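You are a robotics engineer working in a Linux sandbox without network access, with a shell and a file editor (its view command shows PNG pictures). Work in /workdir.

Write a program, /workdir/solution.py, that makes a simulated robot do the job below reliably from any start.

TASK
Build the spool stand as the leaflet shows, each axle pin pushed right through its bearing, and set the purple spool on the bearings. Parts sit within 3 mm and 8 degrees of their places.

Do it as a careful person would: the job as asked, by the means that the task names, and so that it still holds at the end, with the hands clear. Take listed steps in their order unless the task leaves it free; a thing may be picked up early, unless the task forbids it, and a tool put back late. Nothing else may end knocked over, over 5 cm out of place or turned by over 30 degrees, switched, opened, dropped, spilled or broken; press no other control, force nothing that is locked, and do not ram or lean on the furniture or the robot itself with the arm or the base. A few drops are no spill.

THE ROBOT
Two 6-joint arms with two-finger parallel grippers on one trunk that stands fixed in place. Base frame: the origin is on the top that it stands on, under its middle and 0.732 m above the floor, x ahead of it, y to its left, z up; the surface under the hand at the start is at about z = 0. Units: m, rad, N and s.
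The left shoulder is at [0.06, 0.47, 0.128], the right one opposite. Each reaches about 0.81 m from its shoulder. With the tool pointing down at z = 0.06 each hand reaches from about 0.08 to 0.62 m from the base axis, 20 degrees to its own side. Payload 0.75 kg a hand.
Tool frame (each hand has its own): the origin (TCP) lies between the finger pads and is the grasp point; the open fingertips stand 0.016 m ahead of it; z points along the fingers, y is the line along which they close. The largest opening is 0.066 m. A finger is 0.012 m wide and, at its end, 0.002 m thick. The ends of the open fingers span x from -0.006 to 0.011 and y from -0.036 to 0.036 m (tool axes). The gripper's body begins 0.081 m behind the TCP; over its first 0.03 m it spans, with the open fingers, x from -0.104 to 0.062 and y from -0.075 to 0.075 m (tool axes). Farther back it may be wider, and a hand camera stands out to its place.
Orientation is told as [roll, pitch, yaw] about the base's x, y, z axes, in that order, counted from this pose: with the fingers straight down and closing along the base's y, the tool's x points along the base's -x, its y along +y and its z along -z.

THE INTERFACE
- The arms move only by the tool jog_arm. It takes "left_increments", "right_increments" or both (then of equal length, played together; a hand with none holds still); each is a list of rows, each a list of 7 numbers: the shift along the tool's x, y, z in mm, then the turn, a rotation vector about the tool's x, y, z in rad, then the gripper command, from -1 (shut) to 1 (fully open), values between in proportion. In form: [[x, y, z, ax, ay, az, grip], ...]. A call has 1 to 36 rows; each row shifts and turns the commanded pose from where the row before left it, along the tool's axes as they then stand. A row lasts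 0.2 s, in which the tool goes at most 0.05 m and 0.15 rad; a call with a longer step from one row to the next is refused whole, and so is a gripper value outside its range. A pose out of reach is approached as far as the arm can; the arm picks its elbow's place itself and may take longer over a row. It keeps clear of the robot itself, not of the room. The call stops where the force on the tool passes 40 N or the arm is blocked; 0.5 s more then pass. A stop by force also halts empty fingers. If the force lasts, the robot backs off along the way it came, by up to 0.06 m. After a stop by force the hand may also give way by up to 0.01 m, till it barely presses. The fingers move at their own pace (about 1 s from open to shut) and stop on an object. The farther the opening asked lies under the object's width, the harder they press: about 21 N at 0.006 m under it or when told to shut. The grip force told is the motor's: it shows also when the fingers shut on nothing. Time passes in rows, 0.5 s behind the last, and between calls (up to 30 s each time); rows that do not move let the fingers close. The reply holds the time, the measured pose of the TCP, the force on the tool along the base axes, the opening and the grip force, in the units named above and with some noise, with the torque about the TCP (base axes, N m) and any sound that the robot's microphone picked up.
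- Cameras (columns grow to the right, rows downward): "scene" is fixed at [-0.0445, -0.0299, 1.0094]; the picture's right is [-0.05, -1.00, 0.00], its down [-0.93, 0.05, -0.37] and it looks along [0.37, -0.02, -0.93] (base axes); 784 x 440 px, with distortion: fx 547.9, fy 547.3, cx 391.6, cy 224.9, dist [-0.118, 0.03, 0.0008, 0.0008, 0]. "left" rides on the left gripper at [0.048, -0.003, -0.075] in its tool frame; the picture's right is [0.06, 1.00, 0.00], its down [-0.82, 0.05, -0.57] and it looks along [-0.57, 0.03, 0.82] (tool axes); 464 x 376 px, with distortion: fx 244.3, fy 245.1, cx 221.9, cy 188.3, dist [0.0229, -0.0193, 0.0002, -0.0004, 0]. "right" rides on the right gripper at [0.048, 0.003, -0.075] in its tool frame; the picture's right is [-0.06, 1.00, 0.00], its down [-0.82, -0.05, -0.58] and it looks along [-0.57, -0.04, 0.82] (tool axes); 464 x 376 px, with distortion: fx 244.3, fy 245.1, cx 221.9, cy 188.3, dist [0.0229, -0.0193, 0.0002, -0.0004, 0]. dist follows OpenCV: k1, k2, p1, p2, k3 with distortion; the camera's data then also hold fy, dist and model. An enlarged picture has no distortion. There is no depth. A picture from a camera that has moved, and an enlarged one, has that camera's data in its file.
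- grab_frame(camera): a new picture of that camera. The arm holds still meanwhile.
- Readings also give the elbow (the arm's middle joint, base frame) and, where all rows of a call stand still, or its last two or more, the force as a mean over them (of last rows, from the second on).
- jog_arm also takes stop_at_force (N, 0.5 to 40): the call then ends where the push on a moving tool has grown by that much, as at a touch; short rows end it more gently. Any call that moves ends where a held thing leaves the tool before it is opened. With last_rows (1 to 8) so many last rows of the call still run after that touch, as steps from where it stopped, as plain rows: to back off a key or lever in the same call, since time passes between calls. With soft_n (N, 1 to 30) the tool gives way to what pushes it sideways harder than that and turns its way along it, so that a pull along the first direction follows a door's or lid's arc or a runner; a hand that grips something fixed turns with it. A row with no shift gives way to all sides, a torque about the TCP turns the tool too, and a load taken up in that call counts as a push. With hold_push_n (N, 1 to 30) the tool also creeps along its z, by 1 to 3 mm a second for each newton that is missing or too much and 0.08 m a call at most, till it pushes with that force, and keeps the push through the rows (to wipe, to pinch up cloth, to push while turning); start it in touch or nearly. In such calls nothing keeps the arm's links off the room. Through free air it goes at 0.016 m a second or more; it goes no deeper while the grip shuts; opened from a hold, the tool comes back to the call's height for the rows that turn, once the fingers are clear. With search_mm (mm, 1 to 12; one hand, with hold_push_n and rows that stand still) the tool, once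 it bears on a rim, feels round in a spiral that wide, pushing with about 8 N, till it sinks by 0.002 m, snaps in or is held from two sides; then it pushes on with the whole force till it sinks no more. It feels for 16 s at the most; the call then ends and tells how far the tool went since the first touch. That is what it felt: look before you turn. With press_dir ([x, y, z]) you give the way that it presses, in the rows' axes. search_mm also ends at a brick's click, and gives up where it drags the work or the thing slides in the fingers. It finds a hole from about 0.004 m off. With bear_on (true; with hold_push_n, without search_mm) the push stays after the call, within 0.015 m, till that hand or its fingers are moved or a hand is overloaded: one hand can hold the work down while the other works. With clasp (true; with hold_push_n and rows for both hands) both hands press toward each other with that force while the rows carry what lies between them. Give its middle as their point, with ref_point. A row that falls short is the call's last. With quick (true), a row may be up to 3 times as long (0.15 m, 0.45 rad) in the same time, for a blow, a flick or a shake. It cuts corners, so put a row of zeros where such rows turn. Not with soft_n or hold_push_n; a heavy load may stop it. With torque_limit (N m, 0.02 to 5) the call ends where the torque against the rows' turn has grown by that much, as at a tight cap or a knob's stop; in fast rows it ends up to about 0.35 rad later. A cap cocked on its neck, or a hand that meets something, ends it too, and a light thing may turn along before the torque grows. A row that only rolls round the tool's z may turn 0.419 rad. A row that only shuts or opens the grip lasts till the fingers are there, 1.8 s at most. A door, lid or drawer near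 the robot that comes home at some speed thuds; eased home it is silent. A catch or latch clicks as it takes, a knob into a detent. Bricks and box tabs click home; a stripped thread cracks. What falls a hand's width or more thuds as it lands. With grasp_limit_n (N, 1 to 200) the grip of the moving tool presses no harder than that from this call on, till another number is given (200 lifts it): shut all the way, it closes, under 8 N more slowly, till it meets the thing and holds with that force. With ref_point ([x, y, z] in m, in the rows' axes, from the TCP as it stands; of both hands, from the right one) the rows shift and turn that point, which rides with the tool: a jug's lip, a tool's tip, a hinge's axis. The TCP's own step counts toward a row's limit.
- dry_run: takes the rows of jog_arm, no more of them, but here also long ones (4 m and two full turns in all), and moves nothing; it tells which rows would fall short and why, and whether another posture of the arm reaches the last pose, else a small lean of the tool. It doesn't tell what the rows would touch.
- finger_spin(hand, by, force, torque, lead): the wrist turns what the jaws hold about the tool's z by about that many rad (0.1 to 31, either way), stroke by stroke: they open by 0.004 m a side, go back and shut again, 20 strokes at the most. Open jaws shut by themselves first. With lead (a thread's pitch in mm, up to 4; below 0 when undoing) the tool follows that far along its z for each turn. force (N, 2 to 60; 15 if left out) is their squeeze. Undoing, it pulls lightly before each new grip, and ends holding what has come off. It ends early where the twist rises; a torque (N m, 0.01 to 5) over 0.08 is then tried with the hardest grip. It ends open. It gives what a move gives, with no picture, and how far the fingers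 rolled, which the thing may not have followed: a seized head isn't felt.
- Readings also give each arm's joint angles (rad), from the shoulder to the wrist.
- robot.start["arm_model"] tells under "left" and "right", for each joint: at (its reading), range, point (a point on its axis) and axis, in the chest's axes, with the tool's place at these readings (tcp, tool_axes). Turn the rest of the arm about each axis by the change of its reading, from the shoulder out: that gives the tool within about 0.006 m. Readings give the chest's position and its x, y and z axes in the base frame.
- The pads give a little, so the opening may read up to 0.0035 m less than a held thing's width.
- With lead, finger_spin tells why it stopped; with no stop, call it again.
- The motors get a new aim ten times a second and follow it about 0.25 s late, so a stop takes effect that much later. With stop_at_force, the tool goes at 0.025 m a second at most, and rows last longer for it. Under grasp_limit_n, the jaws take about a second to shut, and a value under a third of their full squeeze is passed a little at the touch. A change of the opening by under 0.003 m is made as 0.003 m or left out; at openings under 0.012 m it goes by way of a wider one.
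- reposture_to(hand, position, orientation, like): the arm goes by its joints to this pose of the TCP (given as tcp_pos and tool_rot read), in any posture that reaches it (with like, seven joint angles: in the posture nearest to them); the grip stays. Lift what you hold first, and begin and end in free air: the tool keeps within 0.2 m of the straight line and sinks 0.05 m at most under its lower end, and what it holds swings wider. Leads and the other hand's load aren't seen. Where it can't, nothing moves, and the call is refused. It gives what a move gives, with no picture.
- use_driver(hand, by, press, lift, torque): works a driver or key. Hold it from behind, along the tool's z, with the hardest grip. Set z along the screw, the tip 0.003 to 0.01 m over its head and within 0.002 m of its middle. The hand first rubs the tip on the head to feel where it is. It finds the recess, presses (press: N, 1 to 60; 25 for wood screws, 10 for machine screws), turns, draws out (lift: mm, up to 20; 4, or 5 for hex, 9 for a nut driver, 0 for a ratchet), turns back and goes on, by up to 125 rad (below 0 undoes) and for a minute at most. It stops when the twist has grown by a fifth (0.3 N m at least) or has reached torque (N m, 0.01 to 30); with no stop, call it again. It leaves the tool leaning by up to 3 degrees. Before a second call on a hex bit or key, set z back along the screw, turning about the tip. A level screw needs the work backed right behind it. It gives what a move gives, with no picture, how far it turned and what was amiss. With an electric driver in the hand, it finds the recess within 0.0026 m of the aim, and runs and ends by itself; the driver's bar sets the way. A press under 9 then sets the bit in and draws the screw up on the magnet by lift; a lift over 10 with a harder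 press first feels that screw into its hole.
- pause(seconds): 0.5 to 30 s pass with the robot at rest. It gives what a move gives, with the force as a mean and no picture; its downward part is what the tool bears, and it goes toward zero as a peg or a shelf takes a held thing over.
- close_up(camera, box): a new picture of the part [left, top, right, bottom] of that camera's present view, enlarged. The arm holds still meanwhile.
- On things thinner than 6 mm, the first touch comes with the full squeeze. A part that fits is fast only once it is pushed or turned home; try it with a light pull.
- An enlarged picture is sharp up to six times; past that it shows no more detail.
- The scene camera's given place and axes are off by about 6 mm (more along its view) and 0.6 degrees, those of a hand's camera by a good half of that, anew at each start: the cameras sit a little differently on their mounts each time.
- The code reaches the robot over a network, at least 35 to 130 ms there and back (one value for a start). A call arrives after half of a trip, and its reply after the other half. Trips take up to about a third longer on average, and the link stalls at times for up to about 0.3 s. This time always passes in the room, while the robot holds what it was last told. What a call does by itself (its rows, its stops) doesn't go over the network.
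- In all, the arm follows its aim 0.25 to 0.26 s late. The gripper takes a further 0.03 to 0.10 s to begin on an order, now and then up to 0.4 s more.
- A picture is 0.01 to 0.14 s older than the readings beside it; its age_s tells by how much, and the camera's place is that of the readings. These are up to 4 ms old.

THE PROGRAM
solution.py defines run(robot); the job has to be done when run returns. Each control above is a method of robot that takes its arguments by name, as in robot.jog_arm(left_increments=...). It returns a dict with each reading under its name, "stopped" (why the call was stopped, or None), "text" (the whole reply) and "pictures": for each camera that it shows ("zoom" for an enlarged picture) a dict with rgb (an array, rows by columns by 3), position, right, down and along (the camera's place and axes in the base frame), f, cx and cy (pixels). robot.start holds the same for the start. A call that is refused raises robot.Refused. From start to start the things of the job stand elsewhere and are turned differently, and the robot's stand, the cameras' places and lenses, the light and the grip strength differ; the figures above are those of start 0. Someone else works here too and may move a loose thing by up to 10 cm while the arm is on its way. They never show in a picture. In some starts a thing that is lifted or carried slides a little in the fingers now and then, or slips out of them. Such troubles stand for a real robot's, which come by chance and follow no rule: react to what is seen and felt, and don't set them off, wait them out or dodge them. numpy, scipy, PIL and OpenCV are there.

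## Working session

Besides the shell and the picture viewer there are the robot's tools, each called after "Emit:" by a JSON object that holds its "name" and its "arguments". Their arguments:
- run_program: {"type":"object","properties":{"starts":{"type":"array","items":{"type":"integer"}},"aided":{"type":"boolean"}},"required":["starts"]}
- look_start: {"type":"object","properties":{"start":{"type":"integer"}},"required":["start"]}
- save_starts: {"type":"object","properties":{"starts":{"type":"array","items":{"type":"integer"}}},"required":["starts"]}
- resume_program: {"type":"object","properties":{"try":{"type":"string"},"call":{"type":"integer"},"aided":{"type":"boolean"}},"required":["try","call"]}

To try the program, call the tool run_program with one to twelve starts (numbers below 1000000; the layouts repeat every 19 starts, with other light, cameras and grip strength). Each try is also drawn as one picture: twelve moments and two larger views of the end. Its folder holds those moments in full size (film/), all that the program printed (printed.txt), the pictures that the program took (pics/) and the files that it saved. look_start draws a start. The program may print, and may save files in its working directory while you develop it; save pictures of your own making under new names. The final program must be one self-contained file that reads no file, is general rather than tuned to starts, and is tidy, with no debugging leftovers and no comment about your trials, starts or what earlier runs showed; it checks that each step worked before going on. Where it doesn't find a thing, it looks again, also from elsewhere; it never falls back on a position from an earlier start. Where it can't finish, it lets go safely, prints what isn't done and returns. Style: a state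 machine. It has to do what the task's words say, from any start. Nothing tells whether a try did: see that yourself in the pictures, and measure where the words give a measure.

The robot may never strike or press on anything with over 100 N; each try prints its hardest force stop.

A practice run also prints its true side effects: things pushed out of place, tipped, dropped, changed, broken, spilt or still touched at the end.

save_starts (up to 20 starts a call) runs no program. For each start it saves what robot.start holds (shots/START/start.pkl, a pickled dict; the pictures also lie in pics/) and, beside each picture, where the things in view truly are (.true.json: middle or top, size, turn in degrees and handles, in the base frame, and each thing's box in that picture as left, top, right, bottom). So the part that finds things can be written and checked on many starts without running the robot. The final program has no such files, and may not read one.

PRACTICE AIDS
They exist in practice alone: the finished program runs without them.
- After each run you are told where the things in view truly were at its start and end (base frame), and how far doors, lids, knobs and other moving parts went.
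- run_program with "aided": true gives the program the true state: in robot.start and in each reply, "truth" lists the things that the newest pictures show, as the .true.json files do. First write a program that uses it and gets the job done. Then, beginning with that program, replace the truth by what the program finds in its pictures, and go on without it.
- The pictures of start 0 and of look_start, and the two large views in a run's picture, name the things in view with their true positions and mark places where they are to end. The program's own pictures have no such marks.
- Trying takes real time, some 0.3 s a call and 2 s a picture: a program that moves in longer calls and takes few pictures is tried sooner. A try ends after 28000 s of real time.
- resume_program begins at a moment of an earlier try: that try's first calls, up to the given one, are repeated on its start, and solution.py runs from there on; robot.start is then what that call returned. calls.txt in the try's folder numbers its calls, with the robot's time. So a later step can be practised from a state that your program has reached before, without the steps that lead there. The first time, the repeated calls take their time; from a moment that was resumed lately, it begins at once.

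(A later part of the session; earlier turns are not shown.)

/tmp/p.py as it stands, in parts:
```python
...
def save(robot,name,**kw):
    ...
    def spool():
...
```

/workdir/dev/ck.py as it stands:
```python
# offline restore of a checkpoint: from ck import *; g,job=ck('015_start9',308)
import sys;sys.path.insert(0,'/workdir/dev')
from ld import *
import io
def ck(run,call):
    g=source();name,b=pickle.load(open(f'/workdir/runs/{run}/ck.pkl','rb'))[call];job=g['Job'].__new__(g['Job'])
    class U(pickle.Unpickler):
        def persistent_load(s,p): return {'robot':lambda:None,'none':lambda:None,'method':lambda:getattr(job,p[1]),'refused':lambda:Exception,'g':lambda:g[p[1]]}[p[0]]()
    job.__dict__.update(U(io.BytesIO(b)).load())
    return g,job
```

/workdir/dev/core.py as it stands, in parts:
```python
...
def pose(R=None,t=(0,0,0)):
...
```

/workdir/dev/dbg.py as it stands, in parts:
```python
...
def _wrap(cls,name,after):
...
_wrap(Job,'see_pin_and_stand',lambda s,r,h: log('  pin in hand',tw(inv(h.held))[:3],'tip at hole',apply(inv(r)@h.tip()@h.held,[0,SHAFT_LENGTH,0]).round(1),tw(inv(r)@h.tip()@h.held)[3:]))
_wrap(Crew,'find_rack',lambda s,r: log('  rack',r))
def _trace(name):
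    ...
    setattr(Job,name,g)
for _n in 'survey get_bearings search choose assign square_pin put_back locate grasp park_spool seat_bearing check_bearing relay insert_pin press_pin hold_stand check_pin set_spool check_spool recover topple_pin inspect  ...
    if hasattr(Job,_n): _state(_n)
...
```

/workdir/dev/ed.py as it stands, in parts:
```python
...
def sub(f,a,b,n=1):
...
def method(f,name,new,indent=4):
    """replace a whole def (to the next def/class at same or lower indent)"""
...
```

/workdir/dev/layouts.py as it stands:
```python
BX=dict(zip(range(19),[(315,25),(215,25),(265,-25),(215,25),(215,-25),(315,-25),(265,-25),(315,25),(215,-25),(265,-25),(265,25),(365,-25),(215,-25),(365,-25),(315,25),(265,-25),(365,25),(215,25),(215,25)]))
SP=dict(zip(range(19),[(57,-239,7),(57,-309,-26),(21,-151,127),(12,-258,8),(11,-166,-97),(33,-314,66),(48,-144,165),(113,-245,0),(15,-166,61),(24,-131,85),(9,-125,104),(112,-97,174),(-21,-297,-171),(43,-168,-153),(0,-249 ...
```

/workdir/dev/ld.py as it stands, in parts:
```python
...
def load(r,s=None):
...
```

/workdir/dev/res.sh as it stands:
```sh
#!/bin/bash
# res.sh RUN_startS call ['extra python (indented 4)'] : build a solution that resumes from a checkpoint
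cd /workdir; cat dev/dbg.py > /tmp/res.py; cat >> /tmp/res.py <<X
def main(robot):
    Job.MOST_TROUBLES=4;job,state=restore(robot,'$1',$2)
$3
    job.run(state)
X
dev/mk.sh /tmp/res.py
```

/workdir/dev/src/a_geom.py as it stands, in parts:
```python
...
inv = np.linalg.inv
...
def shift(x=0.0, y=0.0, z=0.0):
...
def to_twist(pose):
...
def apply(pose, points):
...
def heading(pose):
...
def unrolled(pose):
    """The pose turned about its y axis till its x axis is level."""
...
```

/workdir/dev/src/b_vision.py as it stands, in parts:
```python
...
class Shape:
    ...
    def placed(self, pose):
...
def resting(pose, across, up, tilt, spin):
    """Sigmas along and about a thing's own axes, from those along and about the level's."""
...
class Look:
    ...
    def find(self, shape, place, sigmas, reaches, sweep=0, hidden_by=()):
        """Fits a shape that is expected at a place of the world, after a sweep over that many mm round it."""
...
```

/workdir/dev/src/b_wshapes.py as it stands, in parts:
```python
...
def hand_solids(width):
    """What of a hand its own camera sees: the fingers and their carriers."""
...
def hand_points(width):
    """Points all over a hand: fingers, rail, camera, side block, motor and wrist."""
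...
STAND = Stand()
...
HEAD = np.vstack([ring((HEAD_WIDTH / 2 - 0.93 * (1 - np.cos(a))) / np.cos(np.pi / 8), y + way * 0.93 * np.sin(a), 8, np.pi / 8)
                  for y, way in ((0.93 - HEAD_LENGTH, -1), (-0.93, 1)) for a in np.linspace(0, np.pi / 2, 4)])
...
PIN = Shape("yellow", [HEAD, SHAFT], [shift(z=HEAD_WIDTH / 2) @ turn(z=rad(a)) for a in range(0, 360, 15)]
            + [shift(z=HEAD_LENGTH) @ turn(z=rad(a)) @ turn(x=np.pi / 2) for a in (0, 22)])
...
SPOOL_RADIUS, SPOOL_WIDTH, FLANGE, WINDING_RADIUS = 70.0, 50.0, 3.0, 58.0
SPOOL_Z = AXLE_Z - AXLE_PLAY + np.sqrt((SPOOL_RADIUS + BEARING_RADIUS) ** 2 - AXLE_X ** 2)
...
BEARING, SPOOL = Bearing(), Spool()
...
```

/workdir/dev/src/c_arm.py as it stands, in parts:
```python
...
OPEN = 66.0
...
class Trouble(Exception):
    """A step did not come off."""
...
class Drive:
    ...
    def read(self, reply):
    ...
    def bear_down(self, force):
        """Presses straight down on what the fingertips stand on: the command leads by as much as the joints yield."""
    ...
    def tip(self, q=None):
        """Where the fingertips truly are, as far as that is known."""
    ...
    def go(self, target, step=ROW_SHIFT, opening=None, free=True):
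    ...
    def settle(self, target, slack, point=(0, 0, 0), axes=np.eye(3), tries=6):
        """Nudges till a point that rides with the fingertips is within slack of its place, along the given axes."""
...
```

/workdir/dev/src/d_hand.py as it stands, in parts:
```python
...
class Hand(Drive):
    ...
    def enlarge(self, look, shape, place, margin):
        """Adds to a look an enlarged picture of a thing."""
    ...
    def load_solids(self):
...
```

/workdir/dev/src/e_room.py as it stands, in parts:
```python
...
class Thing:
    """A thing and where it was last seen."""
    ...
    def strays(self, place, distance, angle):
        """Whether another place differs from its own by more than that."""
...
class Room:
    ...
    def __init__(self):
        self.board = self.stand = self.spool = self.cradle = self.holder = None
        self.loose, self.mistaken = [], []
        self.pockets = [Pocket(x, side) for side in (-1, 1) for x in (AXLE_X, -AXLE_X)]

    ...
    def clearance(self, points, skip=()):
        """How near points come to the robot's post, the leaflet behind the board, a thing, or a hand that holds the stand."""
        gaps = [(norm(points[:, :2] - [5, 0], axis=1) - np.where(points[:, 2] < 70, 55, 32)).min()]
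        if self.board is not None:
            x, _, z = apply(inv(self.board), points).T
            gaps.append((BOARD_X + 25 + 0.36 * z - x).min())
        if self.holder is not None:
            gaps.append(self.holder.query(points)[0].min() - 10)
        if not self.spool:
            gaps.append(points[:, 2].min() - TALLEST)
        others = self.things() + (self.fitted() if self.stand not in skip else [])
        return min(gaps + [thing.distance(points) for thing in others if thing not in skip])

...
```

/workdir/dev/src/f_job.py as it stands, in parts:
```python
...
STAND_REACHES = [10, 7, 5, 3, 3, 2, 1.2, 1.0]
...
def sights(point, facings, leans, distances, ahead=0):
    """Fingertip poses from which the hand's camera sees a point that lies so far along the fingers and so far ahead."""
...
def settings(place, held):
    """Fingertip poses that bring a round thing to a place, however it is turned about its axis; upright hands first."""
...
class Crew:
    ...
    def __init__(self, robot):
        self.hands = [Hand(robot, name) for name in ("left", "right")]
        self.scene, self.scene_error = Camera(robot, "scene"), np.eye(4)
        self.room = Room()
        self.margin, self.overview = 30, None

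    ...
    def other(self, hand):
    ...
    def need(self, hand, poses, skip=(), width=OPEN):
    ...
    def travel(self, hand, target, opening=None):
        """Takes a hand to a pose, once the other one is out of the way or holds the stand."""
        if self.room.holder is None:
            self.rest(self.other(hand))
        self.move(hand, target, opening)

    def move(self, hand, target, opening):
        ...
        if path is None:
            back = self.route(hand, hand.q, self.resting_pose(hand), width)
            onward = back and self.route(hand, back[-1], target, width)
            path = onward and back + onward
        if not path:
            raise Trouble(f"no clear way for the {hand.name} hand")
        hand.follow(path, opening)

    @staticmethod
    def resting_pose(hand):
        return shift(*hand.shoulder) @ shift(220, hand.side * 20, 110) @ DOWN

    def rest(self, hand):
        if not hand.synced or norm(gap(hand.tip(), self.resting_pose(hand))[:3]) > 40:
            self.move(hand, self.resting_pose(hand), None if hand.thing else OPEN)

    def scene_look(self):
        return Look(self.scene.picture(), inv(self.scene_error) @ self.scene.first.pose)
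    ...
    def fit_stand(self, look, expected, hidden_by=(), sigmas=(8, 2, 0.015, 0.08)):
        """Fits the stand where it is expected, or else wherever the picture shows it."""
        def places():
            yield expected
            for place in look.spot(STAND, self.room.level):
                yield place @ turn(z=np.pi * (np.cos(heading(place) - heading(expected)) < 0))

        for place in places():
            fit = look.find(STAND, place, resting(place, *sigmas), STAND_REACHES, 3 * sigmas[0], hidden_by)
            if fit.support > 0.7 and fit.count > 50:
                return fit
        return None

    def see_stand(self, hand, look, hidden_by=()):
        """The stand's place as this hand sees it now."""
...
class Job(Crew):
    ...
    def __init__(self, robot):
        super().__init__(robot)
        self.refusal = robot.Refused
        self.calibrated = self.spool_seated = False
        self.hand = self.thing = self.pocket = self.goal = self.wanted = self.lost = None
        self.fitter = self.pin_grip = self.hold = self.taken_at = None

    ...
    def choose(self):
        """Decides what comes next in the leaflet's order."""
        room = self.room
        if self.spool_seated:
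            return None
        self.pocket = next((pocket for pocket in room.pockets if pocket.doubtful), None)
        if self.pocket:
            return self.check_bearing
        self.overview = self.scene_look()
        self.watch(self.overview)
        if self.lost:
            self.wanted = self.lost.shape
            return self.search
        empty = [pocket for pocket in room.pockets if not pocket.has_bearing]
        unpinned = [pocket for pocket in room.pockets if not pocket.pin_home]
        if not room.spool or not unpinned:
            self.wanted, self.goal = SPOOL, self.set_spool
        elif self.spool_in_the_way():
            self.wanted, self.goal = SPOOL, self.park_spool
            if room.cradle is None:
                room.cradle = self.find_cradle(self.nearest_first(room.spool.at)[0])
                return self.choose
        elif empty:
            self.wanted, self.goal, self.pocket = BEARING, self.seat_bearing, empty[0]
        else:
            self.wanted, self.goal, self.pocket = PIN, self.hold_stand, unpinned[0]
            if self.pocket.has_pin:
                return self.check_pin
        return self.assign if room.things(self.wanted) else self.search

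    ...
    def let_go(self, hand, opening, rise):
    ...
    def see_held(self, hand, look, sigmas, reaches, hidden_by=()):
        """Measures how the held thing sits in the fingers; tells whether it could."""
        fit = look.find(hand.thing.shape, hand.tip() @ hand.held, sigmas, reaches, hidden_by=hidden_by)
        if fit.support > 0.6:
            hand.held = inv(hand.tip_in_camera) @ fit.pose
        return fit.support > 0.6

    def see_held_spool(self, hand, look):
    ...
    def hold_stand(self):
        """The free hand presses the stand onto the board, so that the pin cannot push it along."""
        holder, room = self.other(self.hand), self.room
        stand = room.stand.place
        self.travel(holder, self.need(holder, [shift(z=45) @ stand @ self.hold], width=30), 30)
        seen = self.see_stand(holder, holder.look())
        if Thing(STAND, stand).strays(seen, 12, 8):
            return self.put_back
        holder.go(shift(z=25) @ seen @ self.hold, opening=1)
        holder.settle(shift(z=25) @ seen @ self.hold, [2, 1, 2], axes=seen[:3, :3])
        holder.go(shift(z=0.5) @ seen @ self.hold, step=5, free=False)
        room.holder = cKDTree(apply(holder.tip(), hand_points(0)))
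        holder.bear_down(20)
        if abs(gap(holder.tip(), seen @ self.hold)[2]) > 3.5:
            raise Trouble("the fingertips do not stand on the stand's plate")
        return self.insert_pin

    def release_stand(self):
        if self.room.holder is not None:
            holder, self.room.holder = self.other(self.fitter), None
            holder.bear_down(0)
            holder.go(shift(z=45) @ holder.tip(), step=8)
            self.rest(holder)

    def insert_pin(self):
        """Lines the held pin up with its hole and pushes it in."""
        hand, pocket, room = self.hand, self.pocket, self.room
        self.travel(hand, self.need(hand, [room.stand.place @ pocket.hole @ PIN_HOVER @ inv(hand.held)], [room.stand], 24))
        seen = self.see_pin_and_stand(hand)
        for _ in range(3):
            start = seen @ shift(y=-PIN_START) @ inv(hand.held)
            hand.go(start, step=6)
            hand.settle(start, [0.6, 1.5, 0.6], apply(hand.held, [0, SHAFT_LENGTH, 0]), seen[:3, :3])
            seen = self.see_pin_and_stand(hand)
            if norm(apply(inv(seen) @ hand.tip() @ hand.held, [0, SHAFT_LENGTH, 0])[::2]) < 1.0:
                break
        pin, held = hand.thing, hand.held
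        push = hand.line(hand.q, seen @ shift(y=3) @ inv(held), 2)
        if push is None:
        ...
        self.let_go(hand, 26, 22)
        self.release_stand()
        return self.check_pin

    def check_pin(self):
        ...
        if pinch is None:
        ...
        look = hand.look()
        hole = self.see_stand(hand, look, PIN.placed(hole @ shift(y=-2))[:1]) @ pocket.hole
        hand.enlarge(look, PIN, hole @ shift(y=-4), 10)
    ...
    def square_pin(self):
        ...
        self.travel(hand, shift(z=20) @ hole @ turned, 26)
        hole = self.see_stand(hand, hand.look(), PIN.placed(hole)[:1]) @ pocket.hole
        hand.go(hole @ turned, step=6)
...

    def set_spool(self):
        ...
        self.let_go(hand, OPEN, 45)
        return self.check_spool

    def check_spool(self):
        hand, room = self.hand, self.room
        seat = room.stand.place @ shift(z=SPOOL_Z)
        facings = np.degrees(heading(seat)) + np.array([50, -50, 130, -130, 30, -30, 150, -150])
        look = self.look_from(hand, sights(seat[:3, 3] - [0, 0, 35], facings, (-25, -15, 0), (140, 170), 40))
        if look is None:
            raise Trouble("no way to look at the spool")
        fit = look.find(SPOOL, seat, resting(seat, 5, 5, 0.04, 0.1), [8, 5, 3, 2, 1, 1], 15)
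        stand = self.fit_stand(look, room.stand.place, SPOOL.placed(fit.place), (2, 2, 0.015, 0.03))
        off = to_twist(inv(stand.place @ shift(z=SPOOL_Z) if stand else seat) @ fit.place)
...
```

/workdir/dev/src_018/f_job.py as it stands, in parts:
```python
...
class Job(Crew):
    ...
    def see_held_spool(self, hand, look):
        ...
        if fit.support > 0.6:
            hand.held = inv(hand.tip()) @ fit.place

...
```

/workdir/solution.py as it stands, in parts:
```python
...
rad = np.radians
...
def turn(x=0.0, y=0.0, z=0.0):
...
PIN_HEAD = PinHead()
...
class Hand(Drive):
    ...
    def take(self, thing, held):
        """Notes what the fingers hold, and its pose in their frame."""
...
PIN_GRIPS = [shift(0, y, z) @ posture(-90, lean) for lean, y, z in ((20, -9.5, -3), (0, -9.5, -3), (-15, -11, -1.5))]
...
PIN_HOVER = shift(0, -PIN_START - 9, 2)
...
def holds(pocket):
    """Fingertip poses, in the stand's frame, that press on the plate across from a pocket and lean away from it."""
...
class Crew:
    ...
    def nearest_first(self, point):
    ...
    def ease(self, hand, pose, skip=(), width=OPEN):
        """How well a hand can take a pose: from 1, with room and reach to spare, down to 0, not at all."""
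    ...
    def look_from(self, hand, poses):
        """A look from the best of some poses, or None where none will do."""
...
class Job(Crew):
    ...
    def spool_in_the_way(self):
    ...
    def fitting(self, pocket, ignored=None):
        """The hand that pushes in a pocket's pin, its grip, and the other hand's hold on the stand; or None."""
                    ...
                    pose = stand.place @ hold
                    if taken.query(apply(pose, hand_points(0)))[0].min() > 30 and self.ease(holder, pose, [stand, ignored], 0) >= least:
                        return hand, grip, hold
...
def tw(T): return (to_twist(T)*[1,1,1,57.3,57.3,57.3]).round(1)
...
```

```bash
cd /workdir; awk '$1+0>=352' runs/022_start0/trace.txt | grep -v "CHOOSE\|ASSIGN\|spot stand\|find spool 0.9[0-9] [0-9][0-9] \| grip " | sed 's/  */ /g; s/\[ /[/g' | cut -c1-150 | head -70; echo; awk '$1+0>=340' runs/022_start11/trace.txt | grep -v "CHOOSE\|ASSIGN\|spot stand\|find spool 0.9[0-9] [0-9][0-9] \| grip " | sed 's/  */ /g; s/\[ /[/g' | cut -c1-150 | head -50; python3 dev/ov.py 022 0 3 460 360 387 425
```

```text
353 CHECK_PIN left t 589.3
356 find stand 0.89 353 at [316.9 25.1 10.2 -0.4 -0.6 -0.3] moved [-0.2 -1.5 1.2 -0.3 -0.6 0.2]
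357 find head 1.0 198 at [281.2 56.8 27.4 15.6 -0.3 179.1] moved [-0.3 0.1 -0.1 -0.5 -10.5 0.1]
357 find head 0.99 197 at [281.2 56.8 27.4 15.7 -0.3 179.1] moved [-0.3 0.1 -0.1 -0.5 4.4 0.2]
357 find head 1.0 169 at [280.8 56.9 26.9 23.4 -0.2 -178.4] moved [0.2 0.1 -0.5 -0.3 -0.6 0.3]
357 SQUARE_PIN left t 
360 find stand 0.64 287 at [316.6 26.7 8.6 -0.3 0.2 -0.5] moved [-0.1 1.3 -0.4 -0.3 0.2 -0. ]
360 find stand 0.65 288 at [316.6 26.7 8.6 -0.3 0.2 -0.4] moved [4.8 2.7 -0.4 -0.3 0.2 -0.4]
360 !! Trouble('the stand is not to be seen where it was')
360 RECOVER left t 
362 go [-0.2 0.2 -1. 0.1 -0. -0. ] w 26.2 [-0.7 1.3 -2.6]
362 SURVEY left t 612.8
367 find stand 0.9 55 at [317.3 26.9 9. -0. -0.1 0.3] moved [0.5 -1.4 0. -0. -0.1 0.3]
367 find spool 0.9 38 at [371.6 -214.1 79. -0.1 0. -83.2] moved [-1.1 -0.7 0. -0.1 -0. -3.2]
368 find stand 0.9 55 at [317.3 26.9 9. -0. -0.1 0.3] moved [0.2 -1.7 0. -0. -0.1 0.3]
368 CHECK_PIN left t 
370 find stand 0.88 351 at [317.1 25.4 10.2 -0.3 -0.7 -0.3] moved [0.4 0. 1.2 -0.3 -0.7 0.1]
371 find head 1.0 199 at [281.3 57.1 27.2 15.7 -0.3 179.2] moved [-0.2 0.1 -0.2 -0.5 -10.7 0.2]
371 find head 1.0 199 at [281.3 57.1 27.2 15.8 -0.4 179.2] moved [-0.3 0.1 -0.2 -0.5 4.3 0.3]
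371 find head 1.0 175 at [281. 57.2 26.9 23.7 0.2 -178.3] moved [0.2 0. -0.4 -0.6 -0.5 0.4]
371 SQUARE_PIN left t 
374 find stand 0.63 278 at [316.4 27.1 8.6 -0.4 0.2 -0.5] moved [-0.5 1.5 -0.4 -0.4 0.2 -0. ]
374 find stand 0.71 284 at [316.4 27.1 8.6 -0.3 0.1 -0.5] moved [4.7 2.2 -0.4 -0.3 0.1 -0.5]
376 settle True [-0.6 0.7 -0.5 0.1 0.3 -0.1] q [0.87 0.36 1.8 0.54 0.86 2.23]
378 go [-0.5 0.7 -0.6 0.4 0. -0. ] w 14.2 [3.2 -5.3 1.4]
380 CHECK_PIN left t 648.9
383 find stand 0.88 352 at [317. 25.2 10.4 -0.3 -0.5 -0.4] moved [0.5 -2.1 1.4 -0.3 -0.5 0.1]
384 find head 1.0 200 at [281.4 57.7 27.5 15.5 -0.4 178.7] moved [-0.4 -0.6 -0.3 -0.5 -10.4 -0.2]
384 find head 1.0 200 at [281.4 57.7 27.4 15.5 -0.4 178.7] moved [-0.4 -0.6 -0.2 -0.5 4.6 -0.2]
384 find head 0.99 170 at [281. 57.7 27.1 -23.5 -0.1 178. ] moved [0.2 -0.7 -0.6 -0.3 -0.5 -0.1]
384 SQUARE_PIN left t 
387 find stand 0.62 284 at [316.1 26.6 8.3 -0.5 0.3 -0.5] moved [-0.7 1.2 -0.7 -0.5 0.3 -0.1]
387 find stand 0.61 283 at [316.1 26.6 8.3 -0.5 0.3 -0.5] moved [4.9 2. -0.7 -0.5 0.3 -0.5]
387 !! Trouble('the stand is not to be seen where it was')
387 RECOVER left t 
389 go [0.8 -0.5 0.9 -0.1 -0.2 0. ] w 26.2 [0.7 -2.4 -2.4]
389 SURVEY left t 672.3
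394 find stand 0.9 54 at [317.1 27. 9. -0. -0.1 0.2] moved [0.1 -1.5 0. -0. -0.1 0.2]
395 find stand 0.9 54 at [317.1 27. 9. -0. -0.1 0.3] moved [0.3 -1.3 0. -0. -0.1 0.3]
395 find spool 0.9 38 at [371.6 -214.1 79. -0.1 0. -83.3] moved [-1.1 -0.7 0. -0.1 -0. -3.2]
395 CHECK_PIN left t 
397 find stand 0.87 350 at [316.8 25.1 10.3 -0.3 -0.6 -0.4] moved [0. -0.3 1.3 -0.3 -0.6 0.1]
398 find head 1.0 198 at [281.1 57.6 27.3 15.6 -0.3 178.7] moved [-0.3 -0.6 -0.3 -0.5 -10.5 -0.2]
398 find head 1.0 198 at [281.1 57.6 27.3 15.6 -0.4 178.7] moved [-0.3 -0.6 -0.2 -0.5 4.4 -0.1]
398 find head 0.99 181 at [280.8 57.7 27. -23.3 -0.2 178.2] moved [0.2 -0.7 -0.5 -0.5 -0.7 -0. ]
398 SQUARE_PIN left t 
401 find stand 0.64 287 at [316.4 26.6 8.6 -0.4 0.1 -0.5] moved [-0.2 1.3 -0.4 -0.4 0.1 -0. ]
401 find stand 0.65 290 at [316.4 26.6 8.5 -0.4 0.2 -0.5] moved [4.9 2.4 -0.5 -0.4 0.2 -0.5]
401 !! Trouble('the stand is not to be seen where it was')
401 RECOVER left t 
403 go [-0.4 -1.1 0.2 -0.1 0.3 -0.4] w 25.9 [3.2 -3.7 0. ]
403 SURVEY left t 703.2
408 find stand 0.9 54 at [317.1 27. 9. -0. -0.1 0.3] moved [0.3 -1.3 0. -0. -0.1 0.3]
409 find stand 0.9 54 at [317.1 27. 9. -0. -0.1 0.3] moved [0.1 -1.5 0. -0. -0.1 0.3]
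409 CHECK_PIN left t 
411 find stand 0.87 343 at [317. 25.3 10. -0.2 -0.5 -0.4] moved [0.3 -0. 1. -0.2 -0.5 0.1]
412 find head 1.0 201 at [281.2 57.7 27.1 15.6 -0.4 178.7] moved [-0.2 -0.5 -0.3 -0.4 -10.5 -0.1]
412 find head 1.0 201 at [281.2 57.7 27. 15.6 -0.4 178.7] moved [-0.3 -0.5 -0.3 -0.4 4.5 -0.1]
412 find head 0.99 174 at [280.9 57.7 26.9 -23.2 -0.3 178.1] moved [0.2 -0.6 -0.5 -0.5 -0.6 -0. ]
413 find spool 0.9 38 at [371.6 -214.1 79. -0.1 0. -83.3] moved [-1.1 -0.7 0. -0.1 -0. -3.2]
413 LOCATE right t 
416 find spool 1.0 116 at [374.4 -214.4 78.6 -0.1 0.1 -82.3] moved [-0.1 -0.3 -0.4 -0.1 0. -2.3]
416 GRASP right t 
418 settle True [-0.3 0.2 0.8 -0.1 -0.1 -0.1] q [0.63 0.17 1.65 0.12 1.34 2.11]
420 go [1.3 -0. 3. 0.1 -0.5 -0.1] w 49.8 [8. 6. 0.3]
420 SET_SPOOL right t 741.4
424 find spool 0.98 112 at [285.8 -78.2 107.7 -31.2 1.1 176.9] moved [1.3 0.1 -0. 0.1 0. -0.2]
424 find stand 0.84 360 at [320.7 29.3 9.9 -0.2 -0.2 1.1] moved [3.9 3.9 0.9 -0.2 -0.2 1.7]
429 settle True [0.6 0.4 -0.5 -0.1 0.2 0.5] q [1.19 0.62 0.88 -0.22 1.54 -1.91]
430 go [-2.1 0.9 -11.6 -0.8 0.9 0.1] w 49.8 [4.5 17.3 13.3]

340 find spool 0.99 119 at [393.9 -259.7 78.3 -0.3 0. -0. ] moved [-0.3 -0.3 -0.7 -0.3 0. -0. ]
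340 GRASP right t 
342 settle True [0.6 0.1 -0.5 0.1 -0. 0.2] q [0.54 0.15 1.67 0.05 1.3 0.53]
344 go [1.5 1.2 1.8 0.3 -0.3 -0.1] w 49.7 [0.8 -1. -5. ]
344 SET_SPOOL right t 681.5
347 find spool 1.0 117 at [328.5 -134.7 104.2 -15.2 0.1 178.9] moved [1.4 0. -4.2 -0. 0. 0. ]
347 find stand 0.64 299 at [364.7 -29.2 9.2 0.1 -0.1 -0.4] moved [2.5 0.7 0.2 0.1 -0.1 0.1]
347 find stand 0.62 302 at [364.5 -29.1 8.9 0.1 -0.2 -0.4] moved [-1.4 -13.4 -0.1 0.1 -0.2 -0.4]
347 !! Trouble('the stand is not to be seen where it was')
347 RECOVER right t 
349 go [0.6 0.8 2.5 0.2 -0.2 0.1] w 49.7 [-0.4 -1.4 -6.4]
350 spot spool []
350 SET_SPOOL right t 
355 find spool 1.0 117 at [328.6 -135.8 110. -15.4 0. 178.8] moved [0. -0. -0.1 -0. 0. 0. ]
355 find stand 0.61 287 at [364.9 -29.3 9.4 0.1 0. -0.3] moved [2.8 0.6 0.4 0.1 0. 0.2]
355 find stand 0.61 288 at [364.9 -29.2 9.2 0.1 0. -0.3] moved [-1.3 -14. 0.2 0.1 0. -0.3]
355 !! Trouble('the stand is not to be seen where it was')
355 RECOVER right t 
357 go [-0.7 0.2 1.9 0.4 -0.2 0.5] w 49.7 [4. 4.2 -3.1]
358 spot spool []
358 PUT_BACK right t 
364 settle True [1. 0.9 -0.4 0.7 -0.5 -0.2] q [0.55 0.15 1.62 0.04 1.37 0.53]
365 go [-0. 0.2 -6.8 0.2 0.3 -0.1] w 49.7 [1.9 3. 10.2]
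367 SURVEY right t 729.9
369 find stand 0.92 45 at [364.5 -32. 9. 0. 0. 0. ] moved [-0.7 -1.8 -0. 0. 0. 0. ]
369 find spool 1.0 48 at [394.9 -260.8 79. -0.4 0. 0.1] moved [0.2 -1.2 -0. -0.4 0. 0.1]
370 find stand 0.92 45 at [364.5 -32. 9. -0. 0. 0. ] moved [-0.6 -1.1 -0. -0. 0. 0. ]
370 find spool 1.0 47 at [395. -260.8 79. -0.3 0. 0.1] moved [0.3 -1. -0. -0.3 0. 0.1]
370 LOCATE right t 
372 find spool 1.0 106 at [393.7 -260.8 78.5 -0.2 -0. -0. ] moved [-0.1 -0.3 -0.5 -0.2 -0. -0. ]
372 GRASP right t 
374 settle True [-0.2 -1.3 0.5 0.1 -0.2 -0.3] q [0.54 0.16 1.67 0.05 1.31 0.52]
376 go [-1.7 -0.6 1.5 0.1 0. -0. ] w 49.7 [6.7 3.4 -1.7]
376 SET_SPOOL right t 747.8
379 find spool 1.0 114 at [329.1 -134.3 110.3 -7.5 -0.2 179.1] moved [1.2 -0.2 0.5 -0.2 -0. -0.2]
379 find stand 0.58 250 at [365.1 -29.8 9.6 -0. 0.1 -0.3] moved [2.9 0.1 0.6 -0. 0.1 0.3]
379 find stand 0.55 249 at [365. -29.7 9.4 0. 0.1 -0.2] moved [-3.9 -15.8 0.4 0. 0.1 -0.2]
379 !! Trouble('the stand is not to be seen where it was')
379 RECOVER right t 
381 go [-0.7 -1.3 1. 0.1 -0.1 0.1] w 49.7 [1.1 2.3 -4.8]
382 spot spool []
382 SET_SPOOL right t 
388 find spool 1.0 114 at [331.4 -132.7 109.4 0.1 -10. -0.7] moved [-0.2 0. 0.1 -0. 0. 0. ]
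388 find stand 0.79 376 at [366.4 -30.1 9.3 -0.3 0.4 -0.5] moved [4.3 -0.1 0.3 -0.3 0.4 0. ]
389 settle True [-0.3 0.3 -0.4 -0.1 0. -0.1] q [1.01 0.57 0.93 -0.1 1.53 1. ]
390 go [-0.4 0.1 -3.1 -0.2 0.1 0.1] w 49.7 [-6.1 -9.9 -6.2]
392 CHECK_SPOOL right t 789.5
394 find stand 0.97 198 at [365.7 -28.9 9.2 -0.3 0.3 -0.5] moved [-1.2 0.7 0.2 -0.3 0.3 0.1]
394 FINISH right t Traceback (most recent call last):
  File "/workdir/dev/ov.py", line 8, in <module>
    p=[p for p in P if p['call']==c][0];v=View(rgb(p));im=v.rgb.copy();seen=set()
      ~~~~~~~~~~~~~~~~~~~~~~~~~~~~~~^^^
IndexError: list index out of range
```

```bash
cd /workdir; python3 dev/ov.py 022 0 3 460 360 357 424; cp /tmp/a.png /tmp/a0.png; python3 dev/ov.py 022 11 3 460 347 379 394; python3 -c "
from PIL import Image
a,b=Image.open('/tmp/a0.png'),Image.open('/tmp/a.png');c=Image.new('RGB',(a.width,a.height*2));c.paste(a,(0,0));c.paste(b,(0,a.height));c.save('/tmp/a.png')"
```

```text
(no output)
```

View /tmp/a.png

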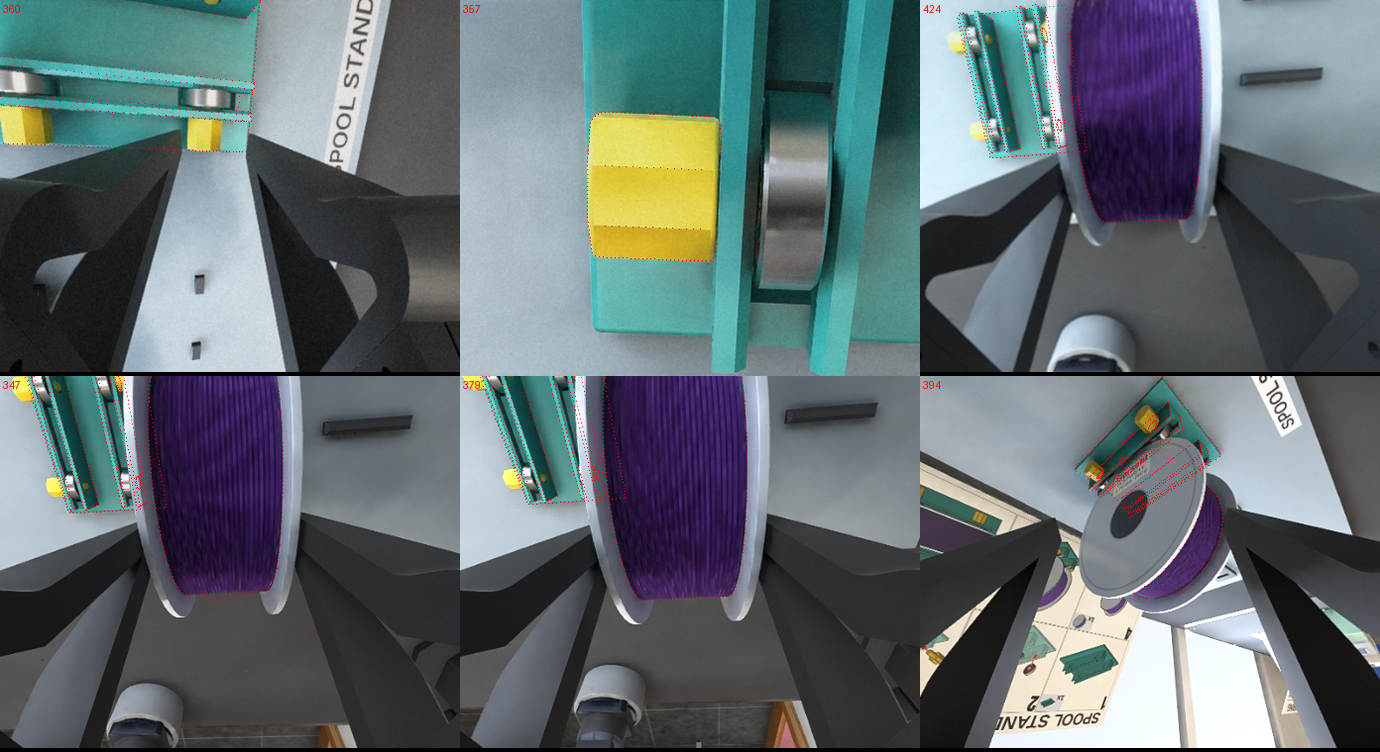

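```bash
cd /workdir; ls runs/022_start0/film; sed -n 420,436p runs/022_start0/calls.txt; python3 - <<'E'
import sys;sys.path.insert(0,'dev')
from ck import *
g,job=ck('022_start0',420);globals().update({k:v for k,v in g.items() if k[0]!='_'})
st,log,P=load('022','0');h=job.hand
print('held',to_twist(h.held)*[1,1,1,57,57,57])
for n,k,kw,r in log[419:431]:
    if k=='jog_arm':
        h.read(r);print(n,len(kw.get('right_increments',[])),h.q,(h.tip()@h.held)[:3,3],(h.tip()@h.held)[:3,1],h.force,round(h.width,1))
E
```

```text
00_0s.png
01_47s.png
02_79s.png
03_148s.png
04_201s.png
05_253s.png
06_341s.png
07_422s.png
08_520s.png
09_657s.png
10_713s.png
11_800s.png
420 741.4 s jog_arm
421 750.5 s jog_arm
422 758.3 s jog_arm
423 759.3 s jog_arm
424 759.4 s grab_frame
425 763.1 s jog_arm
426 764.3 s jog_arm
427 765.5 s jog_arm
428 766.8 s jog_arm
429 768.0 s jog_arm
430 771.3 s jog_arm
431 779.3 s jog_arm
432 787.1 s jog_arm
433 788.7 s jog_arm
434 789.9 s jog_arm
435 792.8 s jog_arm
436 793.8 s jog_arm
held [   0.48    0.     44.24   -0.   -179.07   -0.  ]
420 8 [0.63 0.16 1.6  0.12 1.41 2.11] [ 372.66 -213.99   98.37] [ 0.99  0.14 -0.01] [8.  6.  0.3] 49.8
421 36 [ 0.91  0.18  1.57 -0.05  1.37  0.15] [ 336.16 -151.16  102.01] [-0.74  0.66 -0.16] [ -6.9 -11.1  -5.5] 49.8
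422 36 [ 1.19  0.2   1.57 -0.23  1.3  -1.81] [287.14 -78.43 108.31] [-0. -1.  0.] [ -4.9 -14.3  -6.4] 49.8
423 2 [ 1.19  0.2   1.57 -0.23  1.3  -1.81] [286.97 -78.85 108.13] [-0. -1.  0.] [ 0.8  2.7 -4.3] 49.8
425 13 [ 1.19  0.63  0.88 -0.21  1.53 -1.93] [323.4   28.49 109.68] [ 0.02 -1.    0.  ] [-0.9 -1.  -5.1] 49.8
426 3 [ 1.19  0.62  0.88 -0.2   1.53 -1.93] [322.84  27.73 110.2 ] [ 0.02 -1.   -0.  ] [ 5.3 16.6  1.8] 49.8
427 3 [ 1.18  0.62  0.88 -0.2   1.53 -1.94] [323.41  28.19 111.08] [ 0.03 -1.   -0.  ] [ 1.1  4.1 -3. ] 49.8
428 3 [ 1.19  0.62  0.88 -0.21  1.53 -1.93] [322.17  28.51 112.03] [ 0.02 -1.   -0.  ] [-3.3 -8.6 -7.5] 49.8
429 3 [ 1.19  0.62  0.88 -0.22  1.54 -1.91] [321.2   29.18 112.68] [ 0.02 -1.   -0.  ] [ 0.2  0.9 -4.3] 49.8
430 13 [ 1.19  0.6   0.93 -0.22  1.49 -1.91] [324.46  29.22 108.96] [ 0.02 -1.   -0.01] [ 4.5 17.3 13.3] 49.8
431 36 [ 0.91  0.39  1.2  -0.06  1.5   0.07] [376.55 -96.92 119.64] [-0.77  0.62 -0.17] [11.4 15.2 -2.7] 49.8
```

```bash
cd /workdir; grep "^394" runs/022_start11/trace.txt | cut -c1-150; cat > /tmp/e6.py <<'E'
import sys;sys.path.insert(0,'/workdir/dev')
from ed import *
sub(J,"""        for place in places():
            fit = look.find(STAND, place, resting(place, *sigmas), STAND_REACHES, 3 * sigmas[0], hidden_by)
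            if fit.support > 0.7 and fit.count > 50:
                return fit
""","""        for place in places():
            heads = [apply(place @ pocket.hole, HEAD) for pocket in self.room.pockets if pocket.has_pin]
            fit = look.find(STAND, place, resting(place, *sigmas), STAND_REACHES, 3 * sigmas[0], list(hidden_by) + heads)
            if fit.count > 50 and fit.support > (0.7 if fit.count < 200 else 0.55):
                return fit
""")
sub(J,"hole = self.see_stand(hand, look, PIN.placed(hole @ shift(y=-2))[:1]) @ pocket.hole","hole = self.see_stand(hand, look) @ pocket.hole")
sub(J,"hole = self.see_stand(hand, hand.look(), PIN.placed(hole)[:1]) @ pocket.hole","hole = self.see_stand(hand, hand.look()) @ pocket.hole")
sub(J,"hand.held = inv(hand.tip_in_camera) @ fit.pose","hand.held = inv(hand.tip()) @ fit.place")
method(J,'release_stand','''
    def dismiss_helper(self):
        if self.helper:
            helper, self.helper, self.room.helper = self.helper, None, None
            if helper.load:
                helper.bear_down(0)
            helper.go(shift(z=45) @ helper.tip(), step=8)
            self.rest(helper)
''')
sub(J,"self.release_stand()","self.dismiss_helper()",0)
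sub(J,"        room.holder = cKDTree(apply(holder.tip(), hand_points(0)))\n","        self.station(holder)\n")
sub(J,"""        \"\"\"Takes a hand to a pose, once the other one is out of the way or holds the stand.\"\"\"
        if self.room.holder is None:""","""        \"\"\"Takes a hand to a pose, once the other one is out of the way or stationed to help.\"\"\"
        if not self.helper:""")
sub(J,"self.margin, self.overview = 30, None","self.margin, self.overview, self.helper = 30, None, None")
sub(J,'''    @staticmethod
    def resting_pose''','''    def station(self, hand):
        """A hand stays where it is to help, and the other one keeps clear of it."""
        self.helper, self.room.helper = hand, cKDTree(apply(hand.tip(), hand_points(hand.width)))

    @staticmethod
    def resting_pose''')
sub(R,"self.cradle = self.holder = None","self.cradle = self.helper = None")
sub(R,"""        if self.holder is not None:
            gaps.append(self.holder.query""","""        if self.helper is not None:
            gaps.append(self.helper.query""")
sub(R,"a thing, or a hand that holds the stand.","a thing, or a helping hand.")
method(J,'set_spool','''
    def watch_stand(self):
        """The spool hides the stand from the hand that carries it, so the other hand comes to watch from the side."""
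        hand, watcher, room = self.hand, self.other(self.hand), self.room
        self.see_held_spool(hand, hand.look())
        seat = room.stand.place @ shift(z=SPOOL_Z)
        release = self.need(hand, settings(seat, hand.held), width=SPOOL_WIDTH)
        taken = cKDTree(np.vstack([apply(shift(z=z) @ release, hand_points(OPEN)) for z in (0, 50)] + SPOOL.placed(seat)))
        facings = np.degrees(heading(seat)) + np.array([45, -45, 135, -135, 30, -30, 150, -150, 60, -60, 120, -120])
        poses = [pose for pose in sights(seat[:3, 3] - [0, 0, 40], facings, (-25, -35, -15), (130, 160, 190), 40)
                 if (pose[:3, 3] - seat[:3, 3]) @ (watcher.shoulder - hand.shoulder) > 0
                 and taken.query(apply(pose, hand_points(OPEN)))[0].min() > 40]
        self.spool_goal = inv(room.stand.place) @ release @ hand.held
        self.station(hand)
        self.move(watcher, self.need(watcher, poses), OPEN)
        self.station(watcher)
        stand = room.stand.place
        return self.put_back if Thing(STAND, stand).strays(self.see_stand(watcher, watcher.look(), hand.load_solids()), 20, 10) else self.set_spool

    def spool_offset(self, spool):
        """The spool's place, as the watching hand sees it, and how far the foot of its flanges is from where it belongs."""
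        look = self.helper.look()
        fingers_there = [apply(self.hand.tip(), solid) for solid in hand_solids(self.hand.width)]
        stand = self.see_stand(self.helper, look, SPOOL.placed(spool) + fingers_there)
        self.helper.enlarge(look, SPOOL, spool, 10)
        fit = look.find(SPOOL, spool, [6, 6, 6, 0.015, 0.001, 0.015], [8, 5, 3, 2, 1, 1], 15, fingers_there)
        if fit.support < 0.6:
            raise Trouble("the spool is not to be seen over the stand")
        own = unrolled(inv(stand) @ fit.place)
        return fit.place, apply(own, [0, 0, -SPOOL_RADIUS]) - [0, 0, SPOOL_Z - SPOOL_RADIUS]

    def set_spool(self):
        """Lowers the held spool onto the bearings, guided by the watching hand."""
        hand, room = self.hand, self.room

        def aim(height):
            return room.stand.place @ shift(z=height) @ self.spool_goal @ inv(hand.held)

        self.travel(hand, aim(20))
        for _ in range(8):
            spool, (x, y, z) = self.spool_offset(hand.tip() @ hand.held)
            hand.held = inv(hand.tip()) @ spool
            if z < 2 and max(abs(x), abs(y)) < 3:
                room.spool.place = spool
                self.let_go(hand, OPEN, 50)
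                return self.check_spool
            if abs(x) < 2.5 and abs(y) < 1.5:
                hand.go(aim(-1.5), step=6, free=False)
            else:
                hand.go(aim(13), step=12)
                foot = apply(inv(hand.tip()), spool[:3, 3] - [0, 0, SPOOL_RADIUS])
                hand.settle(aim(13), [1.5, 0.8, 2], foot, room.stand.place[:3, :3])
        raise Trouble("the spool does not get down to the bearings")
''')
method(J,'check_spool','''
    def check_spool(self):
        self.room.spool.place, offset = self.spool_offset(self.room.spool.place)
        self.spool_seated = np.abs(offset).max() < 3
        if not self.spool_seated:
            raise Trouble("the spool does not sit on the bearings")
        self.dismiss_helper()
        return self.choose
''')
sub(J,"self.wanted, self.goal = SPOOL, self.set_spool","self.wanted, self.goal = SPOOL, self.watch_stand")
sub(J,"self.hold = self.taken_at = None","self.hold = self.taken_at = self.spool_goal = None")
sub(J,"""                foot = apply(inv(hand.tip()), spool[:3, 3] - [0, 0, SPOOL_RADIUS])
""","""                foot = apply(inv(aim(0)), apply(room.stand.place, [0, 0, SPOOL_Z - SPOOL_RADIUS]))
""")
sub(J,"""        self.station(hand)
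        self.move(watcher, self.need(watcher, poses), OPEN)
        self.station(watcher)
        stand = room.stand.place
        return self.put_back if Thing(STAND, stand).strays(self.see_stand(watcher, watcher.look(), hand.load_solids()), 20, 10) else self.set_spool
""","""        self.travel(watcher, self.need(watcher, poses), OPEN)
        self.station(watcher)
        expected = Thing(STAND, room.stand.place)
        if expected.strays(self.see_stand(watcher, watcher.look()), 20, 10):
            self.dismiss_helper()
            return self.watch_stand
        return self.set_spool
""")
sub(D,"hold_stand check_pin","hold_stand watch_stand check_pin")
sub(D,"_wrap(Crew,'find_rack'","_wrap(Job,'spool_offset',lambda s,r,*a: log('  spool offset',r[1]))\n_wrap(Crew,'find_rack'")
E
python3 /tmp/e6.py; grep -n "def hold_stand" -A18 dev/src/f_job.py
```

```text
394    find spool 0.97 72 at [365.3 -29.  100.2   0.    0.   -0. ] moved [-1.7  0.6  1.6  0.   0.   0.6]
394    find stand 0.97 198 at [365.7 -28.9   9.2  -0.3   0.3  -0.5] moved [-1.2  0.7  0.2 -0.3  0.3  0.1]
394 CHOOSE right t 
394 FINISH right t 
606:    def hold_stand(self):
607-        """The free hand presses the stand onto the board, so that the pin cannot push it along."""
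608-        holder, room = self.other(self.hand), self.room
609-        stand = room.stand.place
610-        self.travel(holder, self.need(holder, [shift(z=45) @ stand @ self.hold], width=30), 30)
611-        seen = self.see_stand(holder, holder.look())
612-        if Thing(STAND, stand).strays(seen, 12, 8):
613-            return self.put_back
614-        holder.go(shift(z=25) @ seen @ self.hold, opening=1)
615-        holder.settle(shift(z=25) @ seen @ self.hold, [2, 1, 2], axes=seen[:3, :3])
616-        holder.go(shift(z=0.5) @ seen @ self.hold, step=5, free=False)
617-        self.station(holder)
618-        holder.bear_down(20)
619-        if abs(gap(holder.tip(), seen @ self.hold)[2]) > 3.5:
620-            raise Trouble("the fingertips do not stand on the stand's plate")
621-        return self.insert_pin
622-
623-    def dismiss_helper(self):
624-        if self.helper:
```

```bash
cd /workdir; cat > /tmp/e7.py <<'E'
import sys;sys.path.insert(0,'/workdir/dev')
from ed import *
sub(J,"""        holder, room = self.other(self.hand), self.room
        stand = room.stand.place
        self.travel(holder, self.need""","""        hand, holder, room = self.hand, self.other(self.hand), self.room
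        stand = room.stand.place
        waits = [stand @ self.pocket.hole @ shift(0, -back, up) @ PIN_HOVER @ inv(hand.held) for back, up in ((15, 15), (0, 10))]
        self.travel(hand, self.need(hand, waits, [room.stand], 24))
        self.station(hand)
        self.travel(holder, self.need""")
sub(J,"""        if Thing(STAND, stand).strays(seen, 12, 8):
            return self.put_back
""","""        if Thing(STAND, stand).strays(seen, 12, 8):
            self.helper = room.helper = None
            return self.put_back
""")
sub(J,"if taken.query(apply(pose, hand_points(0)))[0].min() > 30 and self.ease(holder, pose, [stand, ignored], 0) >= least:",
"""apart = min(taken.query(apply(shift(z=z) @ pose, hand_points(30)))[0].min() for z in (0, 45))
                    if apart > 30 and self.ease(holder, pose, [stand, ignored], 0) >= least:""")
sub(J,"        self.travel(watcher, self.need(watcher, poses), OPEN)\n","        self.station(hand)\n        self.travel(watcher, self.need(watcher, poses), OPEN)\n")
sub(J,"cKDTree(apply(hand.tip(), hand_points(hand.width)))","cKDTree(np.vstack([apply(hand.tip(), hand_points(hand.width))] + hand.load_solids()))")
method(J,'dismiss_helper','''
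    def dismiss_helper(self):
        helper, self.helper, self.room.helper = self.helper, None, None
        if helper and not helper.thing:
            if helper.load:
                helper.bear_down(0)
            helper.go(shift(z=45) @ helper.tip(), step=8)
            self.rest(helper)
''')
sub(J,"            self.helper = room.helper = None\n","            self.dismiss_helper()\n")
E
python3 /tmp/e7.py; cat > dev/rolls.py <<'E'
def rolls(job):
    room=job.room
    for p in room.pockets:
        hole=room.stand.place@p.hole;hand=job.nearest_first(apply(hole,[0,-100,0]))[0]
        look=job.look_from(hand,sights(apply(hole,[0,-7,0]),np.degrees(heading(hole))+90+np.array([0,30,-30,50,-50]),(-25,-35),(40,60,80)))
        if not look: print('nolook');continue
        hole=job.see_stand(hand,look,SPOOL.placed(room.spool.place))@p.hole;hand.enlarge(look,PIN,hole,10)
        fit=max((look.find(PIN_HEAD,hole@turn(y=rad(r)),[1,8,1,.03,.2,.03],[3,2,1,1],8) for r in(0,-15,15)),key=lambda f:f.count)
        print('was',round(np.degrees(p.pin_roll),1),'now',tw(inv(hole)@fit.place),round(fit.support,2))
    for h in job.hands: job.rest(h)
E
dev/res.sh 022_start0 420 "    job.helper=job.room.helper=None;job.goal=state=job.watch_stand"; cat dev/rolls.py >> solution.py; sed -i 's/^    job.run(state)$/    job.run(state);rolls(job)/' solution.py
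cat > dev/t_plan.py <<'E'
from ck import *
from layouts import *
import time
g,job=ck('022_start0',420);globals().update({k:v for k,v in g.items() if k[0]!='_'})
room=job.room;room.loose=[];room.helper=job.helper=None
for h in job.hands: h.take(None,None)
for i in range(19):
    bx,by=BX[i];sx,sy,a=SP[i];t=time.time()
    room.stand.place=shift(bx,by,9);room.board=shift(bx+10,by,9);room.spool.place=shift(bx+sx,by+sy,79)@turn(z=rad(a-90));room.cradle=None
    for p in room.pockets: p.has_pin=p.pin_home=False
    way=job.spool_in_the_way()
    if way: room.spool.place=shift(bx+30,by-230,79)
    out=[]
    for p in room.pockets:
        f=job.fitting(p)
        out.append('-' if not f else f"{f[0].name[0]}{[k for k,G in enumerate(PIN_GRIPS) if G is f[1]][0]}h{[k for k,G in enumerate(holds(p)) if np.allclose(G,f[2])][0]} e{job.ease(f[0],room.stand.place@p.hole@f[1],[room.stand],26):.1f}")
    print(i,bx,by,way,out,round(time.time()-t,1))
E
cd dev; OMP_NUM_THREADS=1 python3 t_plan.py
```

```text
0 315 25 True ['r1h3 e1.0', 'r1h3 e1.0', 'l0h0 e1.0', 'l0h0 e1.0'] 0.5
1 215 25 False ['r0h0 e1.0', 'r0h0 e1.0', 'l0h0 e1.0', 'l0h0 e1.0'] 0.3
2 265 -25 True ['r1h4 e1.0', 'r1h3 e1.0', 'l0h0 e1.0', 'l0h0 e1.0'] 0.2
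3 215 25 False ['r1h4 e1.0', 'r1h3 e0.8', 'l0h13 e1.0', 'l0h7 e1.0'] 0.5
4 215 -25 True ['r1h4 e1.0', 'r1h3 e0.9', 'l0h0 e1.0', 'l0h0 e1.0'] 0.5
5 315 -25 False ['r0h0 e1.0', 'r0h0 e1.0', 'l0h0 e1.0', 'l0h0 e1.0'] 0.3
6 265 -25 True ['r1h4 e1.0', 'r1h3 e1.0', 'l0h0 e1.0', 'l0h0 e1.0'] 0.2
7 315 25 False ['r0h0 e1.0', 'r0h0 e1.0', 'l0h0 e1.0', 'l0h0 e1.0'] 0.2
8 215 -25 True ['r1h4 e1.0', 'r1h3 e0.9', 'l0h0 e1.0', 'l0h0 e1.0'] 0.3
9 265 -25 True ['r1h4 e1.0', 'r1h3 e1.0', 'l0h0 e1.0', 'l0h0 e1.0'] 0.7
10 265 25 True ['r1h4 e1.0', 'r1h3 e1.0', 'l0h0 e1.0', 'l0h0 e1.0'] 0.3
11 365 -25 True ['r1h3 e1.0', 'r1h3 e1.0', 'l0h0 e1.0', 'l0h0 e1.0'] 0.2
12 215 -25 False ['r0h0 e1.0', 'r1h3 e0.9', 'l0h0 e1.0', 'l0h0 e1.0'] 0.4
13 365 -25 True ['r1h3 e1.0', 'r1h3 e1.0', 'l0h0 e1.0', 'l0h0 e1.0'] 0.2
14 315 25 False ['r1h3 e1.0', 'r1h3 e1.0', 'l0h16 e1.0', 'l0h7 e1.0'] 1.1
15 265 -25 True ['r1h4 e1.0', 'r1h3 e1.0', 'l0h0 e1.0', 'l0h0 e1.0'] 0.8
16 365 25 False ['r1h3 e0.8', 'r1h3 e1.0', 'l0h1 e1.0', 'l0h0 e1.0'] 0.6
17 215 25 True ['r1h4 e1.0', 'r1h3 e0.8', 'l0h0 e1.0', 'l0h0 e1.0'] 0.2
18 215 25 False ['r0h0 e1.0', 'r0h0 e1.0', 'l0h0 e1.0', 'l0h0 e1.0'] 0.4
```

Emit:
{"name": "resume_program", "arguments": {"try": "022_start0", "call": 420}}

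```text
start 0: the program ran to its end; ended at 820 s after 36 calls; force stops 0; side effects: none; picture: runs/023_start0/film.png
truly, at the start (base frame, m): ball bearing middle [0.384, 0.315, 0.02], turned 0.0 degrees; axle pin middle [0.271, 0.315, 0.017], turned -90.0 degrees; ball bearing middle [0.384, 0.267, 0.02], turned 0.0 degrees; axle pin middle [0.271, 0.263, 0.017], turned -90.0 degrees; ball bearing middle [0.384, 0.219, 0.02], turned 0.0 degrees; axle pin middle [0.271, 0.211, 0.017], turned -90.0 degrees; ball bearing middle [0.384, 0.171, 0.02], turned 0.0 degrees; axle pin middle [0.271, 0.159, 0.017], turned -90.0 degrees; small filament spool middle [0.372, -0.214, 0.079], turned 7.0 degrees; stand base middle [0.315, 0.025, 0.022], turned -90.0 degrees; stand kit board middle [0.325, 0.025, 0.009], turned -90.0 degrees
truly, at the end (base frame, m): ball bearing middle [0.283, 0.051, 0.026], turned 179.0 degrees; axle pin middle [0.283, 0.058, 0.026], turned 180.0 degrees; ball bearing middle [0.356, 0.051, 0.026], turned 1.0 degrees; axle pin middle [0.355, 0.057, 0.026], turned -180.0 degrees; axle pin middle [0.283, -0.004, 0.026], turned 1.0 degrees; axle pin middle [0.356, -0.003, 0.026], turned 1.0 degrees; small filament spool middle [0.32, 0.025, 0.098], turned -90.0 degrees
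The stand is built and the spool is on it.
was 4.7 now [ 0.3 -1.9  1.5 -0.5 11.7  0.1] 1.0
was 0.5 now [-0.5 -1.2  0.8 -0.4  7.6  0.6] 1.0
was -3.3 now [-0.4 -1.2  1.2  0.  34.6  0.1] 0.98
was -10.5 now [ -0.3  -1.3   0.5  -0.3 -11.9  -0.4] 1.0
calls 456
```

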